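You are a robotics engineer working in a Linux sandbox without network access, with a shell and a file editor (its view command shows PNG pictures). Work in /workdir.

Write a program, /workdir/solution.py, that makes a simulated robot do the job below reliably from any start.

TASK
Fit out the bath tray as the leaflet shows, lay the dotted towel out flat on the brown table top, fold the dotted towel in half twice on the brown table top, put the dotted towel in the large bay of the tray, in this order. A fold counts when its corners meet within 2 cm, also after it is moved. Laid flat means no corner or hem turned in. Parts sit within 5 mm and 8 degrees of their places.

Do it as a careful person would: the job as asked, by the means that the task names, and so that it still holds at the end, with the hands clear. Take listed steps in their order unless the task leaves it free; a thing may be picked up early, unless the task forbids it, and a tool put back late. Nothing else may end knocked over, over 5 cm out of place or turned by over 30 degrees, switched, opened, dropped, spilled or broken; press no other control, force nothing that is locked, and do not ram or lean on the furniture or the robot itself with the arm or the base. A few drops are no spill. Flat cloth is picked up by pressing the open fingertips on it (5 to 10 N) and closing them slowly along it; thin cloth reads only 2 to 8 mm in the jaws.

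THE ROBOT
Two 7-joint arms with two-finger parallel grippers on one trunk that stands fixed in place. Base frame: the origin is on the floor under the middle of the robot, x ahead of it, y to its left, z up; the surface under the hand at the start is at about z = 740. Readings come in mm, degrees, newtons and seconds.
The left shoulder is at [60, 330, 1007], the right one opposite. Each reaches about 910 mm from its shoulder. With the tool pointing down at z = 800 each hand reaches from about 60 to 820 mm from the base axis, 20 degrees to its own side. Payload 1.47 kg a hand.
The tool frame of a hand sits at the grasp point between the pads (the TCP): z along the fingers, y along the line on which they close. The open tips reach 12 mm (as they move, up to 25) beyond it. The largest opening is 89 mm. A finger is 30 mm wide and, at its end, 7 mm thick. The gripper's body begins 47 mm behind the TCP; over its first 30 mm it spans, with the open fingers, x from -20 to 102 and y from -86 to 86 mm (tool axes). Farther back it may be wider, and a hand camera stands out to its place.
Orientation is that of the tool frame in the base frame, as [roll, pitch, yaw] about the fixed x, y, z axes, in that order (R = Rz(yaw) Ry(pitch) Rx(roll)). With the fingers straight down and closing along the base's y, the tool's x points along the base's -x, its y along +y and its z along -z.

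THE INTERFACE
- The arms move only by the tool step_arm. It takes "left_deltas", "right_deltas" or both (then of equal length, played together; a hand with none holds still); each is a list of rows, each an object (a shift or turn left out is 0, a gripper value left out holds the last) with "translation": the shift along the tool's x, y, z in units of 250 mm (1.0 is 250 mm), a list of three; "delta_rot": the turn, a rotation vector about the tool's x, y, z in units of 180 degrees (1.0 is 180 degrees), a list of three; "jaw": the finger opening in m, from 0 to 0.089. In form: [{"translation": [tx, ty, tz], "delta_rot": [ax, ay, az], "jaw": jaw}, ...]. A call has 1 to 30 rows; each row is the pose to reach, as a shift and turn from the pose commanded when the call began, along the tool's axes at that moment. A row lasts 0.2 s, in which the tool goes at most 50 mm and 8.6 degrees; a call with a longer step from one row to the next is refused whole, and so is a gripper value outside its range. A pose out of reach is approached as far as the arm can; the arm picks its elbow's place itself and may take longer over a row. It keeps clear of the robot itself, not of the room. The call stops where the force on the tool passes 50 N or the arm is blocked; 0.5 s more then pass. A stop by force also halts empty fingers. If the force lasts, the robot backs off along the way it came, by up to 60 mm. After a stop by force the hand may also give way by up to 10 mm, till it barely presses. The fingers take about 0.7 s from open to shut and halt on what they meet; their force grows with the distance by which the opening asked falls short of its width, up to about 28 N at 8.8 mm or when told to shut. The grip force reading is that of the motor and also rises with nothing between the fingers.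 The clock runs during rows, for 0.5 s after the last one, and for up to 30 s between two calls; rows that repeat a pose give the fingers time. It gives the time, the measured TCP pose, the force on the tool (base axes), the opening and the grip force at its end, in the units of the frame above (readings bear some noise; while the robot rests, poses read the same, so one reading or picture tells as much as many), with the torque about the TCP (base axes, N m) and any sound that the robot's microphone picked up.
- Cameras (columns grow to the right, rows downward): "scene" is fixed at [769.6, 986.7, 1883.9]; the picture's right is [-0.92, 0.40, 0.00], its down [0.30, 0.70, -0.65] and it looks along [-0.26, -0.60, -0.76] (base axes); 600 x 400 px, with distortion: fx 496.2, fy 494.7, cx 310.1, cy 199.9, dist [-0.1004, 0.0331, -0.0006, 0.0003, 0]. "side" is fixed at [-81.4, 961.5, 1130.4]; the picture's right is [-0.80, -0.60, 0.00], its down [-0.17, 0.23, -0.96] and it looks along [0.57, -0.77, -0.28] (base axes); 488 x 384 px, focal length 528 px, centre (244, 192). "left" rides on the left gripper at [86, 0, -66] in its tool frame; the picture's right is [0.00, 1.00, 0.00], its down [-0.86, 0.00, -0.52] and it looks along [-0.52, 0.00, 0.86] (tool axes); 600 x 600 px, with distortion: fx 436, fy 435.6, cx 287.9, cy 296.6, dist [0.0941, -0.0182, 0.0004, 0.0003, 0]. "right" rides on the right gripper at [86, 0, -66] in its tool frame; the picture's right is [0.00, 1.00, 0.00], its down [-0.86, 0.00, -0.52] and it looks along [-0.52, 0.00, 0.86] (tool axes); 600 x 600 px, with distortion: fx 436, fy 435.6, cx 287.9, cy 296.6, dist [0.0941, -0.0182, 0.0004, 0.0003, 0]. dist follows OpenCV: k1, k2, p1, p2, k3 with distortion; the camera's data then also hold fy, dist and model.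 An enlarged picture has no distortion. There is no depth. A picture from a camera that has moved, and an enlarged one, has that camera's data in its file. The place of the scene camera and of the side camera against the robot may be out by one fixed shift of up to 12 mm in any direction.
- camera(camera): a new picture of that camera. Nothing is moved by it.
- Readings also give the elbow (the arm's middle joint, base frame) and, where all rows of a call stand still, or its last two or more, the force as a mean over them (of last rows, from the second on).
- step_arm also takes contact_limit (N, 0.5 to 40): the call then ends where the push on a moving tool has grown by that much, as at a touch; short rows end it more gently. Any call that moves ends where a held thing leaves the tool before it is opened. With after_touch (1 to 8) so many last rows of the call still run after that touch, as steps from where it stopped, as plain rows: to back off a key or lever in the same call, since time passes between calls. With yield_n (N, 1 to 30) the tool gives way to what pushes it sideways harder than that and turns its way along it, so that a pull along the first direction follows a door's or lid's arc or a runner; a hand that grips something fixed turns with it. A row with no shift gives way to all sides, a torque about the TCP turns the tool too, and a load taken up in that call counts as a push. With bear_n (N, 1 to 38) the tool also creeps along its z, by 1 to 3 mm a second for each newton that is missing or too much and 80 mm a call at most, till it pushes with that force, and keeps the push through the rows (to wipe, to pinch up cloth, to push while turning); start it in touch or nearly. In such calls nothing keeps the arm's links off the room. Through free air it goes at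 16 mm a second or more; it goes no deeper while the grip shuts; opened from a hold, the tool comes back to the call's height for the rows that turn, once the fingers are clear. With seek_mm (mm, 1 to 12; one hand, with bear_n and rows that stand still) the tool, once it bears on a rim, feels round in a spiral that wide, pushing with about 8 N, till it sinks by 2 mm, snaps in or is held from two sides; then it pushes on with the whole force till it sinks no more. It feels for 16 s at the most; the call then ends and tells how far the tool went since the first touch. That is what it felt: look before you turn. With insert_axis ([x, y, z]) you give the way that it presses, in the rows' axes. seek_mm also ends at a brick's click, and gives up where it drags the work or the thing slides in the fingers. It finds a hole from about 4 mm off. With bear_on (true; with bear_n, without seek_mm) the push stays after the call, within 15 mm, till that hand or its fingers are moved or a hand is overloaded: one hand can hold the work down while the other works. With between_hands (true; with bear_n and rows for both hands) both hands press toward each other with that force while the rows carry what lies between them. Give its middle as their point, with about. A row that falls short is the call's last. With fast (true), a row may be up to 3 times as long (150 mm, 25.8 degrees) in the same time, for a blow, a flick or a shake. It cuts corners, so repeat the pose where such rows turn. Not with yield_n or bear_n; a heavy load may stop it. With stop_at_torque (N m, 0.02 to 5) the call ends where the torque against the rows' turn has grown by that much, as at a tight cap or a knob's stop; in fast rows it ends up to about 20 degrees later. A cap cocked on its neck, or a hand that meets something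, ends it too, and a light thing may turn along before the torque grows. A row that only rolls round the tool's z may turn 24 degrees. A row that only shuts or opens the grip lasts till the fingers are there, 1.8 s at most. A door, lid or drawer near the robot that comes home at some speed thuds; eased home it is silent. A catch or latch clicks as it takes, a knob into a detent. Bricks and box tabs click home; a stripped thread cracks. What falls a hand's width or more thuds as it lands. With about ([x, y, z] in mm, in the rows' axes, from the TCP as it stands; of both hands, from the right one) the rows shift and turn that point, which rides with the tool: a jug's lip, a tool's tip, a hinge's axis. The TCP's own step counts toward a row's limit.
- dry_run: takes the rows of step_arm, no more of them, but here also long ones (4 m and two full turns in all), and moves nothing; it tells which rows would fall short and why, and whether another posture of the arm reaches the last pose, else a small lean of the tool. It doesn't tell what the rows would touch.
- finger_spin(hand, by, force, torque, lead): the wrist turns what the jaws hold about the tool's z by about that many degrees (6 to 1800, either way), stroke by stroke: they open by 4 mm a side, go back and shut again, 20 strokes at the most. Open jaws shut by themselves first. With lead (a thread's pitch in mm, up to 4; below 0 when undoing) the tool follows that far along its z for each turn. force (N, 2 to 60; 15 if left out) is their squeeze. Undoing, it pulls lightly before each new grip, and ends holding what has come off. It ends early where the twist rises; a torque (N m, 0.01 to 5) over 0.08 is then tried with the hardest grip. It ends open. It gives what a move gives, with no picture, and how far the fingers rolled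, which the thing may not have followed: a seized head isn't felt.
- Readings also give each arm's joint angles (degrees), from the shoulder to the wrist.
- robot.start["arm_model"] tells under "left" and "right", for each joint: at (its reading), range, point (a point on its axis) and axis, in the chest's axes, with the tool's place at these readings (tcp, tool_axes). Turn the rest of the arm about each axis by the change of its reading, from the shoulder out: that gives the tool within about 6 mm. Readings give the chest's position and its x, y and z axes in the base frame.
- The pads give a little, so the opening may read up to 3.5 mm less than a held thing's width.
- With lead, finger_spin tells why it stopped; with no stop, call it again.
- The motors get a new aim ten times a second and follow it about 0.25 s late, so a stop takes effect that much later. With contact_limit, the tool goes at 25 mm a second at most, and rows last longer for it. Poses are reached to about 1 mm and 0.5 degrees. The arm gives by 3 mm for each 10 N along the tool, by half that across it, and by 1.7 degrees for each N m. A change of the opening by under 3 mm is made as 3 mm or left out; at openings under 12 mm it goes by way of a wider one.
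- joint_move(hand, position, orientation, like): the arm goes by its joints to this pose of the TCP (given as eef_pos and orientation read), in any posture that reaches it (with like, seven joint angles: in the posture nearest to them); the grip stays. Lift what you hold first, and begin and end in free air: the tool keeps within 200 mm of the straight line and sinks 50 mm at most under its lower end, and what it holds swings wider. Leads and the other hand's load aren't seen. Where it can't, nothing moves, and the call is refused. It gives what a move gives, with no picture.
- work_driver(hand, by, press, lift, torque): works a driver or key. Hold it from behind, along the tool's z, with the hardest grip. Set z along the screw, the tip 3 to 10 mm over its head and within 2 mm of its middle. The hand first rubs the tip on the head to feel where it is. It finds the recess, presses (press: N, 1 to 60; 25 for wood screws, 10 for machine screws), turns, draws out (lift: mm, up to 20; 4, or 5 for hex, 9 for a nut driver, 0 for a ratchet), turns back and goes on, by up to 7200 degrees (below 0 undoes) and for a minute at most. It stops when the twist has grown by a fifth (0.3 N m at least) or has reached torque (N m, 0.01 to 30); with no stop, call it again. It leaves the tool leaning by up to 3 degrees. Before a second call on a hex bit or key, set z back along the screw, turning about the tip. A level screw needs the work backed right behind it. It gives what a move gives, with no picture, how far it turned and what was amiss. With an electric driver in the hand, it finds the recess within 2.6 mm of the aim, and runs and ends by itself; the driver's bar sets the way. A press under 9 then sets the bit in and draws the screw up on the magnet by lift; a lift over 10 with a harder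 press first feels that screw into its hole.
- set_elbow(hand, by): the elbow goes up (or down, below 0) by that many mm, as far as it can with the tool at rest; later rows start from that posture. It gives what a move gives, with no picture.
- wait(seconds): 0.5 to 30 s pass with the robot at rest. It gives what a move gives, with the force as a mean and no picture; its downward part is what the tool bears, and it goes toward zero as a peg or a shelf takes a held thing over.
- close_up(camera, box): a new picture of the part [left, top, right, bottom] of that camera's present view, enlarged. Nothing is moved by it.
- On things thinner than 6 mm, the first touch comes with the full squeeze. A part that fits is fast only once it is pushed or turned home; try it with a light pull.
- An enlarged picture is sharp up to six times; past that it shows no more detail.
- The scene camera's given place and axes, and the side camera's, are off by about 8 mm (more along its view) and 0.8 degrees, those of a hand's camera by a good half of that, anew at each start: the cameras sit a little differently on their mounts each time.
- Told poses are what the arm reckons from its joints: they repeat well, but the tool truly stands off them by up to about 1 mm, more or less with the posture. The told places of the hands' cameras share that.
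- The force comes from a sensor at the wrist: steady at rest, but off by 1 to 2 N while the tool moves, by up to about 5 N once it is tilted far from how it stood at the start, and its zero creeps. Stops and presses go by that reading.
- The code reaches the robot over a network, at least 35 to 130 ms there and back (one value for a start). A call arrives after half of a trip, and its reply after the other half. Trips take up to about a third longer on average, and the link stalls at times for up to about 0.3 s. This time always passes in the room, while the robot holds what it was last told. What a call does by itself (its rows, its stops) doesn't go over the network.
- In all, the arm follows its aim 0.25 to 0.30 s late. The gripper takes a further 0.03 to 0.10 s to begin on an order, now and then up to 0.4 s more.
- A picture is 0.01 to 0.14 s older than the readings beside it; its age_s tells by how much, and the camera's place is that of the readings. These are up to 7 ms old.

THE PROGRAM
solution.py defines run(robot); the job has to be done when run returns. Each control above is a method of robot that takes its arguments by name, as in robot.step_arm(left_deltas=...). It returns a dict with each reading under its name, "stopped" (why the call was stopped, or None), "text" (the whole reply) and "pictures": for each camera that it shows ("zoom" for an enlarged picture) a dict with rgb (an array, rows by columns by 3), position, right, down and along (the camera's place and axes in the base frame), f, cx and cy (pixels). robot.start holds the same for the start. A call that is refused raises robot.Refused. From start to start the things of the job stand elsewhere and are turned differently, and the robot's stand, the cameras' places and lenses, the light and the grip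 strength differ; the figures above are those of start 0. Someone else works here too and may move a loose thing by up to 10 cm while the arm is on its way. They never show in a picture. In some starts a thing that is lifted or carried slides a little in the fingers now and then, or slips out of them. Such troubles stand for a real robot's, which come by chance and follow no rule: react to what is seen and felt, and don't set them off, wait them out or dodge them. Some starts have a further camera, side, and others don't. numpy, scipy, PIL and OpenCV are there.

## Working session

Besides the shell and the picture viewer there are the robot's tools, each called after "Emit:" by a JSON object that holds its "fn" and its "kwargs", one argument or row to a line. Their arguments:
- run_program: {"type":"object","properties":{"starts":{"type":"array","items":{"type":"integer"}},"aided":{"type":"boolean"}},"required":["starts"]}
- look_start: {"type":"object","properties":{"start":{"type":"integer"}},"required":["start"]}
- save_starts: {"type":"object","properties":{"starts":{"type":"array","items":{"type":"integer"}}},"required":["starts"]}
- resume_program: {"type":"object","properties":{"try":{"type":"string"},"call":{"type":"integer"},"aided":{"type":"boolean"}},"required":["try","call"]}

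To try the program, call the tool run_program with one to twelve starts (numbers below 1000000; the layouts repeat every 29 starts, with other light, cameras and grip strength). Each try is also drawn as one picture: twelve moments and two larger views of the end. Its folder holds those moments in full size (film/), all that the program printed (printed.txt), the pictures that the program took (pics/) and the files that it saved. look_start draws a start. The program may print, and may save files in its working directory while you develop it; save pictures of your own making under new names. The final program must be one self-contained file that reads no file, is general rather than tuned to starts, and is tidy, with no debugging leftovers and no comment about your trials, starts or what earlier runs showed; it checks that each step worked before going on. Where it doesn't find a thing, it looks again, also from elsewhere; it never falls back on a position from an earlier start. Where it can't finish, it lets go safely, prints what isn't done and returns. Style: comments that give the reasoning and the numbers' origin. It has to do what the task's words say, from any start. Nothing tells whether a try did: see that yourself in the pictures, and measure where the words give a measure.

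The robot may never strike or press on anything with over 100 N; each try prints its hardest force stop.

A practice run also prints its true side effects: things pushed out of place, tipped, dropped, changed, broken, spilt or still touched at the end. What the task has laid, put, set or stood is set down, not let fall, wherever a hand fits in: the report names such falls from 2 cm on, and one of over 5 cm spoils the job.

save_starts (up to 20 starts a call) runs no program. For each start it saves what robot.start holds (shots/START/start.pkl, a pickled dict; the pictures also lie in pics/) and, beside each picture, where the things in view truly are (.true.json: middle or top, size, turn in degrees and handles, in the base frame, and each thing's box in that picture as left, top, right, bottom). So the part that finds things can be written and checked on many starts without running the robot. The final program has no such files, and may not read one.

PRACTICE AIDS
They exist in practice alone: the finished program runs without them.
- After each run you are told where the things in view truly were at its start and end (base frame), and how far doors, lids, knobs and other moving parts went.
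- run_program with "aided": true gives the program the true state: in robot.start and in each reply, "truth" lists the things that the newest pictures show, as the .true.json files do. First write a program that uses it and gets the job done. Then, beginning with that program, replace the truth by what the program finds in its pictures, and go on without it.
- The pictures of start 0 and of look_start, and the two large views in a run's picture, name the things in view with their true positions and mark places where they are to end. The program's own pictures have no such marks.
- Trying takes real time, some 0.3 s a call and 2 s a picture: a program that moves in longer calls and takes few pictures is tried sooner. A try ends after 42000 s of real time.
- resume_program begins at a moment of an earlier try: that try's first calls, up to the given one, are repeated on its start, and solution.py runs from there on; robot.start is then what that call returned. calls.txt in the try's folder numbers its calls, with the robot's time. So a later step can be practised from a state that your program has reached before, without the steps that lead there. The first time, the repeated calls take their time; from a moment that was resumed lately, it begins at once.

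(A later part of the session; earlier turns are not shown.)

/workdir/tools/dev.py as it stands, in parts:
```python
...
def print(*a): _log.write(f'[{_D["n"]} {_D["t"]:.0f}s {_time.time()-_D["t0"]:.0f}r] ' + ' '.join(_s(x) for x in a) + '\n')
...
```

```bash
cd /workdir; wc -l src/*.py; ls runs | tail -5; cat src/f_parts.py
```

```text
   238 src/a_rig.py
   165 src/b_models.py
   256 src/c_vision.py
   113 src/d_scene.py
   393 src/e_cell.py
   379 src/f_parts.py
   210 src/g_cloth.py
   455 src/h_towel.py
   570 src/i_fold.py
    17 src/z_run.py
  2796 total
049_start304
050_start304
051_start304
052_start304
053_start304


# ---------------------------------------------------------------------------------------------
# Fitting out the tray
# ---------------------------------------------------------------------------------------------

# The leaflet's steps in its order: the part, what it goes into, where its middle then is in
# that thing's axes, and how deep it goes in.
LEAFLET_STEPS = ((STAND, TRAY, (47.1, 108, 10), 36),
                 (GREEN, STAND, (-HOLE_PITCH, 0, 20), 50),
                 (PLAIN, STAND, (0, 0, 20), 50),
                 (ORANGE, STAND, (HOLE_PITCH, 0, 20), 50),
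                 (DISH, TRAY, (-78.4, 108, 10), 36),
                 (SOAP, DISH, (0, 0, 30), 8))

# How far below a part's top the fingertips go. It leaves some 22 mm of pad for a part that
# slides; the price is that the part sinks the last 2 to 10 mm into its seat by itself.
GRIP_DEPTH = {STAND: 23, DISH: 23, SOAP: 21, GREEN: 48, PLAIN: 48, ORANGE: 48}
HELD = (1, 1, 4, 0.3, 1.5, 0.5)         # how far a part may be from where the jaws took it


def carried(hand, grasp, part, goal):
    """The pose at which a part, taken with this grasp, stands at the goal."""
    spin = goal.axes @ part.axes.T
    place = goal.centre + spin @ (grasp[:3] - part.centre)
    return in_range(hand, pose_from(place, spin @ tool_axes(grasp), 0))


def settled(axes):
    """These axes, levelled so that the side that is lowest lies flat."""
    top = max([*axes.T, *-axes.T], key=lambda axis: axis[2])
    return Rotation.align_vectors([UP], [top])[0].as_matrix() @ axes


def width_in_jaws(part, pose):
    return part.shape.size[abs(tool_axes(pose)[:, 1] @ part.axes).argmax()]


def backed_off(pose, distance):
    return shifted(pose, -distance * tool_axes(pose)[:, 2])


def hover_over(grasp):
    """Above the grasp, with the open fingertips higher than any part."""
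    pose = backed_off(grasp, 45)
    return lifted_to(pose, max(pose[2], TABLE + 135))


class Fitter:
    """Puts the six parts into the tray.

    Only the right hand reaches the tray and mostly only the left one the parts, so the left
    hand sets each part down where the right one can take it.
    """

    def __init__(self, cell):
        self.cell = cell
        self.doubted = set()    # the parts that were once looked at anew for being unsure

    # Planning ----------------------------------------------------------------------------------

    def awkwardness(self, hand, pose, part, points):
        """A cost for having the open hand round a part at this pose; infinite if it cannot be."""
        if not (reachable(hand, pose) and reachable(hand, shifted(hover_over(pose), 50 * UP))):
            return np.inf
        opening = width_in_jaws(part, pose) + 14
        gap = min(clearance(pose, opening, points), clearance(hover_over(pose), OPEN, points),
                  clearance(pose, opening, self.cell.leaflet, floor=False) - 10)
        on_cloth = clearance(pose, opening, self.cell.heap) < 3
        return np.inf if gap < 2 else (3 * max(14 - gap, 0) + 25 * on_cloth
                                       + 0.08 * abs(wrist_roll(hand, pose)))

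    def grasps(self, hand, part, may_lean):
        """Costs and poses for taking an upright part, cheapest first."""
        shape = part.shape
        points = self.cell.obstacles(shape)
        spins = np.arange(0, 360, 90 if shape is SOAP and may_lean else shape.period or 15)
        pitches = range(-48, 49, 12) if may_lean else [0]
        rolls = range(-40, 41, 8) if may_lean and shape.period else [0]
        offsets = (0, 24, -24) if shape is STAND else [0]
        skews = (0, 20, -20) if may_lean and shape is SOAP else [0]     # the jaws turn it square
        found = []
        for spin, pitch, roll, offset, skew in grid(spins, pitches, rolls, offsets, skews):
            axes = part.axes @ turn(UP * (spin + skew)) @ turn([roll, 0, 0])
            axes = axes @ tool_axes([0, 0, 0, 0, pitch, 0])
            pad = part.world([offset, 0, shape.size[2] / 2 - GRIP_DEPTH[shape] + 6])
            if shape in (STAND, DISH) and may_lean:
                pad[2] -= 8         # room to spare on the table, for the higher of two tilted pads
            pose = in_range(hand, pose_from(pad, axes, 0))
            width = width_in_jaws(part, pose)
            pose = backed_off(pose, tip_length(width) - 6)
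            lowest = hand_parts(pose, width)[0][:, 2].min() - part.skin[:, 2].min()
            pose[2] += max(3 - lowest, 0)
            cost = self.awkwardness(hand, pose, part, points)
            if cost < np.inf and lowest > -6:
                cost += np.abs([pitch, roll, offset, skew]) @ [1, 2, 0.5, 3] + width - shape.size[1]
                found.append((cost, pose))
        return sorted(found, key=lambda pair: pair[0])[:12]

    def cheapest(self, hand, grasps, part, goals, points):
        """The best pair of a grasp and one of these goals, or None."""
        best = (np.inf, None)
        for (cost, grasp), goal in itertools.product(grasps, goals):
            if cost < best[0]:
                cost += self.awkwardness(hand, carried(hand, grasp, part, goal), goal, points)
                best = min(best, (cost, (grasp, goal)), key=lambda pair: pair[0])
        return best[1]

    def plan_fitting(self, part, seat, base):
        goals = [seat.moved(0, UP * spin) for spin in range(0, 360, part.shape.period or 15)]
        points = self.cell.obstacles(part.shape, base, TRAY)
        return self.cheapest('right', self.grasps('right', part, False)[:4], part, goals, points)

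    def free_places(self, shape, rest, *hands):
        """Ways to put a part on bare table within reach of these hands, roomiest first."""
        cell = self.cell
        points = np.vstack([cell.obstacles(shape), cell.heap])
        tree = cKDTree(points[:, :2])
        spots = grid(np.arange(max(cell.table_edge + 45, 300), 720, 15), np.arange(-240, 600, 15))
        for hand in hands:
            spots = spots[norm(spots - shoulder(hand)[:2]) < 670]
        room = np.minimum(tree.query(spots)[0], spots[:, 0] - cell.table_edge + 10)
        merit = np.minimum(room, 115) - 0.04 * norm(spots - cell.things[TRAY].centre[:2])
        for spot in spots[np.argsort(-merit)[:60]]:
            for yaw in sorted(range(-150, 181, 30), key=abs):
                place = Thing.on_table(shape, spot, turn(UP * yaw) @ rest)
                outline = place.skin[:, :2]
                if tree.query(outline)[0].min() > 14 and outline[:, 0].min() > cell.table_edge + 15:
                    yield place

    def plan_hand_over(self, part, seat, base):
        points = self.cell.obstacles(part.shape)
        for hand in SIDE:
            grasps = self.grasps(hand, part, True)
            for place in self.free_places(part.shape, UPRIGHT, hand, 'right') if grasps else ():
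                plan = self.cheapest(hand, grasps, part, [place], points)
                if plan and self.plan_fitting(place, seat, base):
                    return hand, *plan
        raise Trouble(f'no hand can take the {part.shape.name} where it stands')

    def tippings(self, part, pitches=(45, 55, 35)):
        """Hands and grasps that give a fallen part a quarter turn, and how it then rests.

        It is turned about the line of the jaws, so where that cannot right it at once, it is
        first stood on end. The fingers come aslant, between its present top and the next one;
        from more nearly above they can only take it elsewhere.
        """
        shape = part.shape
        points = self.cell.obstacles(shape)
        rests = [settled(turn(quarter * axis) @ part.axes) for quarter in (90, -90)
                 for axis, size in zip(part.axes.T, shape.size) if abs(axis[2]) < 0.5 and size < 70]
        rests = ([rest for rest in rests if rest[2, 2] > 0.9]
                 or [rest for rest in rests if abs(rest[2, 0]) > 0.9])
        inset = np.maximum(shape.size / 2 - GRIP_DEPTH[shape] + 10, 0)
        for spin, pitch, rest, hand in itertools.product((0, 180), pitches, rests, SIDE):
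            next_top, tipped = part.axes @ rest[2], pitch > 30
            pad = part.world((part.axes[2] + tipped * rest[2]) * inset)
            pose = in_range(hand, [*pad, angle_of(next_top) + spin, *-pitch * next_top[:2]])
            pose = backed_off(pose, tip_length(width_in_jaws(part, pose)) - 2)
            after = Thing.on_table(shape, part.centre, rest if tipped else settled(part.axes))
            if (self.awkwardness(hand, pose, part, points) < np.inf
                    and clearance(carried(hand, pose, part, after), OPEN, SHOULDERS) > 2):
                yield hand, pose, after.axes

    def plan_tipping(self, part):
        points = np.vstack([self.cell.obstacles(part.shape), self.cell.heap])
        for hand, grasp, rest in [*self.tippings(part), *self.tippings(part, (0, 25, -25, -45))]:
            for place in self.free_places(part.shape, rest, hand):
                if (self.cheapest(hand, [(0, grasp)], part, [place], points)
                        and (place.is_upright or any(self.tippings(place)))):
                    return hand, grasp, place
        raise Trouble(f'no hand can stand the {part.shape.name} up where it lies')

    # Handling ----------------------------------------------------------------------------------

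    def forget(self, shape, why):
        self.cell.lost[shape] = self.cell.things.pop(shape).centre
        return Trouble(why)

    def pick(self, hand, part, grasp):
        """Look once more from just above, then take the part and lift it."""
        cell, shape = self.cell, part.shape
        cell.park(OTHER[hand])
        cell.travel(hand, hover_over(grasp), OPEN)
        if not cell.recheck(cell.look(hand), shape):
            raise self.forget(shape, f'the {shape.name} is no longer where it was')
        seen = cell.things[shape]
        if norm(seen.skin - part.skin).max() > 12:
            raise Trouble(f'the {shape.name} has moved')
        grasp, width = carried(hand, grasp, part, seen), width_in_jaws(part, grasp)
        points = np.vstack([cell.obstacles(shape), cell.heap])
        spare = next((gap for gap in (30, 22) if clearance(grasp, width + gap, points) > 4), 14)
        cell.grip(min(width + spare, OPEN), hand)
        cell.move({hand: backed_off(grasp, GRIP_DEPTH[shape] + 18)})
        if cell.glide({hand: grasp}, step=5, contact_limit=8):
            raise self.forget(shape, f'the fingers met something on their way to the {shape.name}')
        # So close up a part may go unrecognised. The jaws tell if a bottle is gone, but not if
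        # a long part has been shifted along them.
        if not cell.recheck(cell.look(hand), shape) and shape.period and shape not in self.doubted:
            self.doubted.add(shape)
            raise Trouble(f'the {shape.name} does not show between the fingers')
        if norm(cell.things[shape].centre - seen.centre) > 8:
            raise Trouble(f'the {shape.name} has moved between the fingers')
        cell.things[shape] = seen
        cell.grip(0, hand)
        if not -5 < cell.opening(hand) - width < 9:
            raise self.forget(shape, f'the jaws did not close on the {shape.name}')
        self.note_grip(hand, cell.things.pop(shape))
        cell.move({hand: shifted(cell.pose(hand), 22 * UP)})

    def note_grip(self, hand, part):
        """The jaws centre a part between them, and square a flat-sided one to themselves."""
        axes = self.cell.axes(hand)
        if part.period:
            across = part.axes[:, abs(axes[:, 1] @ part.axes).argmax()]
            part = part.moved(0, UP * wrap(angle_of(axes[:, 1]) - angle_of(across), 180))
        centre = (part.centre - self.cell.place(hand)) @ axes
        if abs(axes[2, 1]) < 0.05:
            centre[1] = 0
        self.cell.loads[hand] = Thing(part.shape, centre, axes.T @ part.axes)

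    def lower(self, hand, put, step):
        """Lower the load toward `put` till it bears; gives how far above `put` it stopped.

        A stop acts a good row late, and each millimetre too far presses with 3 N.
        """
        heights = np.arange(0, self.cell.place(hand)[2] - put[2] - step / 2, step)[::-1]
        path = [shifted(put, height * UP) for height in heights]
        self.cell.play({hand: path}, [None] * len(path), contact_limit=5)
        return self.cell.place(hand)[2] - put[2]

    def let_go(self, hand, part):
        """Open a little, rise along the fingers, and note where the part should now be."""
        cell = self.cell
        if cell.opening(hand) < 8:
            raise Trouble(f'the {part.shape.name} slipped out')
        cell.grip(min(cell.opening(hand) + 16, OPEN), hand)
        del cell.loads[hand]
        cell.things[part.shape] = part
        pose = cell.pose(hand)
        cell.move({hand: [backed_off(pose, 45), hover_over(pose)]}, step=25)

    def set_down(self, hand, place):
        cell = self.cell
        put = carried(hand, cell.pose(hand), cell.load_at(hand, cell.pose(hand)), place)
        cell.travel(hand, shifted(put, 32 * UP))        # it may have slid by 25 in the jaws
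        self.lower(hand, shifted(put, -2 * UP), 2.5)
        self.let_go(hand, place)

    def sight_seat(self, seat, base):
        """Measure the seat and the held part in one picture, so that the camera's error cancels.

        The picture is taken from over the large bay, as the part would hide its seat. Only the
        stand can be measured in the jaws: the other parts are glossy and mirror the tray.
        """
        cell = self.cell
        holder = cell.things[base]
        put = carried('right', cell.pose('right'), cell.load_at('right', cell.pose('right')), seat)
        aside = cell.things[TRAY].axes @ [-10, -65, seat.sunk + 30]
        cell.travel('right', off_the_stops('right', shifted(put, aside)))
        view, part = cell.look('right'), cell.load_at('right', cell.pose('right'))
        if part.shape is STAND:
            slid = best_of(confirm(view, part.moved(-slide * UP), 2, freedom=HELD)
                           for slide in (0, 4, 8, 12, 16))
            part = slid if is_sure(slid, 1.5) else part
        seen = confirm(view, holder, 3, cell.covers(base), STILL, 0.1)
        if not is_sure(seen):
            raise Trouble(f'the {base.name} is no longer where it was')
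        return part, seat.riding(holder, seen)

    def insert(self, seat, base):
        """Put the right hand's part into its seat, which leaves under 1 mm of play a side."""
        cell = self.cell
        part, seat = self.sight_seat(seat, base)
        put = carried('right', cell.pose('right'), part, seat)
        mouth = put[2] + seat.sunk
        tips_clear = cell.things[base].skin[:, 2].max() + tip_length(cell.opening('right')) + 1
        put = lifted_to(put, max(put[2] - 1, tips_clear))
        cell.move({'right': lifted_to(put, mouth + 26)})
        # A part that has slid in the jaws reaches the bottom early, but not as early as the rim.
        way_in = mouth - put[2]
        deep_enough = max(min(12, way_in - 2), way_in - 12)
        if self.lower('right', put, 2.5) > deep_enough:
            cell.call('step_arm', right_deltas=[{}] * 3, bear_n=4, seek_mm=4)
            if self.lower('right', put, 2.5) > max(deep_enough, 12):
                raise Trouble(f'the {part.shape.name} does not go in')
        self.let_go('right', seat)

    # The steps ---------------------------------------------------------------------------------

    def seat(self, shape, base, place, depth):
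        holder = self.cell.things[base]
        return Thing(shape, holder.world(place), holder.axes, depth)

    def is_seated(self, step):
        """Judge from slanting views, in which a part that sits high or askew seems shifted."""
        cell, (shape, base) = self.cell, step[:2]
        for heading in (165, 115):
            view = cell.view_tray(heading)
            seat = cell.things[shape] = self.seat(*step)
            part = confirm(view, seat, 10, cell.covers(shape), least=0.4)
            # What it sits in has some play of its own, and may have been nudged.
            holder = confirm(view, cell.things[base], 8, cell.covers(base), least=0.2)
            seats = [seat] + [seat.riding(cell.things[base], holder)] * bool(is_sure(holder))
            if is_sure(part, 0.7) and any(norm(part.centre - each.centre) < 4.5 for each in seats):
                return True
        cell.lost[shape] = cell.things.pop(shape).centre
        return False

    def advance(self, step):
        """Do the next thing for this step's part; tells if it is now in its seat."""
        cell, (shape, base) = self.cell, step[:2]
        if shape not in cell.things:
            # It may have slipped out of the jaws right into its seat.
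            if norm(cell.lost.get(shape, 0) - self.seat(*step).centre) < 99 and self.is_seated(step):
                return True
            cell.find(shape)
        part, seat = cell.things[shape], self.seat(*step)
        plan = part.is_upright and self.plan_fitting(part, seat, base)
        if plan:
            self.pick('right', part, plan[0])
            self.insert(plan[1], base)
            return self.is_seated(step)
        hand, grasp, spot = (self.plan_hand_over(part, seat, base) if part.is_upright
                             else self.plan_tipping(part))
        self.pick(hand, part, grasp)
        self.set_down(hand, spot)
        return False

    def put_aside(self, hand):
        """Set the hand's load down on the side that is now lowest."""
        pose = self.cell.pose(hand)
        part = self.cell.load_at(hand, pose)
        points = self.cell.obstacles()
        for place in self.free_places(part.shape, settled(part.axes), hand):
            if self.cheapest(hand, [(0, pose)], part, [place], points):
                return self.set_down(hand, place)
        raise Trouble(f'there is no room to set the {part.shape.name} down')

    def recover(self):
        """Empty the hands and lift them clear."""
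        cell = self.cell
        for hand in SIDE:
            if hand in cell.loads:
                cell.grip(0, hand)
                if cell.opening(hand) > 8:
                    if cell.place(hand)[2] < TABLE + 130:       # it may still be in its seat
                        cell.move({hand: shifted(cell.pose(hand), 60 * UP)}, step=20)
                    self.put_aside(hand)
                else:
                    cell.lost[cell.loads.pop(hand).shape] = cell.place(hand)
            if cell.place(hand)[2] < TABLE + 130:
                cell.grip(min(cell.opening(hand) + 14, OPEN), hand)
                cell.glide({hand: hover_over(cell.pose(hand))})

    def fit(self, step):
        troubled = False
        for _ in range(10):
            try:
                if troubled:
                    self.recover()
                    self.cell.view_tray()
                troubled = False
                if self.advance(step):
                    return True
            except TROUBLES as trouble:
                print(f'Trying again: {trouble}.')
                troubled = True
        with contextlib.suppress(*TROUBLES):
            self.recover()
        return False

    def fit_out(self):
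        """Follow the leaflet's steps; gives the parts that could not be fitted."""
        left_out = []
        for step in LEAFLET_STEPS:
            if step[1] in left_out or not self.fit(step):
                left_out.append(step[0])
        return left_out
```

```bash
cd /workdir; cp solution.py /tmp/solution_dev_backup.py; cat tools/build.sh; cat > solution.py <<'E'
def run(robot):
    print('time check only', robot.start['time_s'])
E
```

```text
#!/bin/sh
# build.sh final | build.sh dev [experiment.py ...]
cd /workdir; mode=$1; shift
if [ "$mode" = final ]; then cat src/[a-z]_*.py > solution.py; else cat src/[a-z]_*.py "$@" tools/dev.py > solution.py; fi
python3 -m py_compile solution.py && wc -l solution.py
mkdir -p /tmp/imp && cd /tmp/imp && python3 -c "import runpy; runpy.run_path('/workdir/solution.py')"
```

Emit:
{"fn": "resume_program", "kwargs": {
  "try": "053_start304",
  "call": 1,
  "aided": true
}}

```text
start 304: the program ran to its end; ended at 1 s after 0 calls; force stops 0; side effects: none; picture: runs/054_start304/film.png
truly, at the start (base frame, mm): bottle stand middle [423.0, 249.0, 765.0], turned -146.0 degrees; small shampoo bottle middle [602.0, 292.0, 785.0], turned -131.0 degrees; small conditioner bottle middle [706.0, 352.0, 785.0], turned 52.0 degrees; small body wash bottle middle [535.0, 245.0, 785.0], turned 42.0 degrees; blue soap dish middle [464.0, 437.0, 765.0], turned -133.0 degrees; yuzu soap middle [547.0, 156.0, 753.0], turned 16.0 degrees; dotted towel middle [502.0, 14.0, 760.0], its own corners [[527.0, 22.0, 741.0], [618.0, -38.0, 748.0], [395.0, 24.0, 756.0], [334.0, 52.0, 741.0]], 24% lying open; brown table top top [640.0, -50.0, 740.0], turned -90.0 degrees; large bay of the tray top [475.0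, -380.0, 746.0], turned -90.0 degrees; cypress bath tray middle [475.0, -350.0, 761.0], turned -90.0 degrees
truly, at the end (base frame, mm): bottle stand middle [423.0, 249.0, 765.0], turned -146.0 degrees; small shampoo bottle middle [602.0, 292.0, 785.0], turned -131.0 degrees; small conditioner bottle middle [706.0, 352.0, 785.0], turned 52.0 degrees; small body wash bottle middle [535.0, 245.0, 785.0], turned 42.0 degrees; blue soap dish middle [464.0, 437.0, 765.0], turned -133.0 degrees; yuzu soap middle [547.0, 156.0, 753.0], turned 16.0 degrees; dotted towel middle [502.0, 14.0, 760.0], its own corners [[527.0, 22.0, 741.0], [618.0, -38.0, 748.0], [395.0, 24.0, 756.0], [334.0, 52.0, 741.0]], 24% lying open; brown table top top [640.0, -50.0, 740.0], turned -90.0 degrees; large bay of the tray top [475.0, -380.0, 746.0], turned -90.0 degrees; cypress bath tray middle [475.0, -350.0, 761.0], turned -90.0 degrees
time check only 1.0
```

```bash
cd /workdir; sh tools/build.sh final; wc -l solution.py
```

```text
2796 solution.py
2796 solution.py
```

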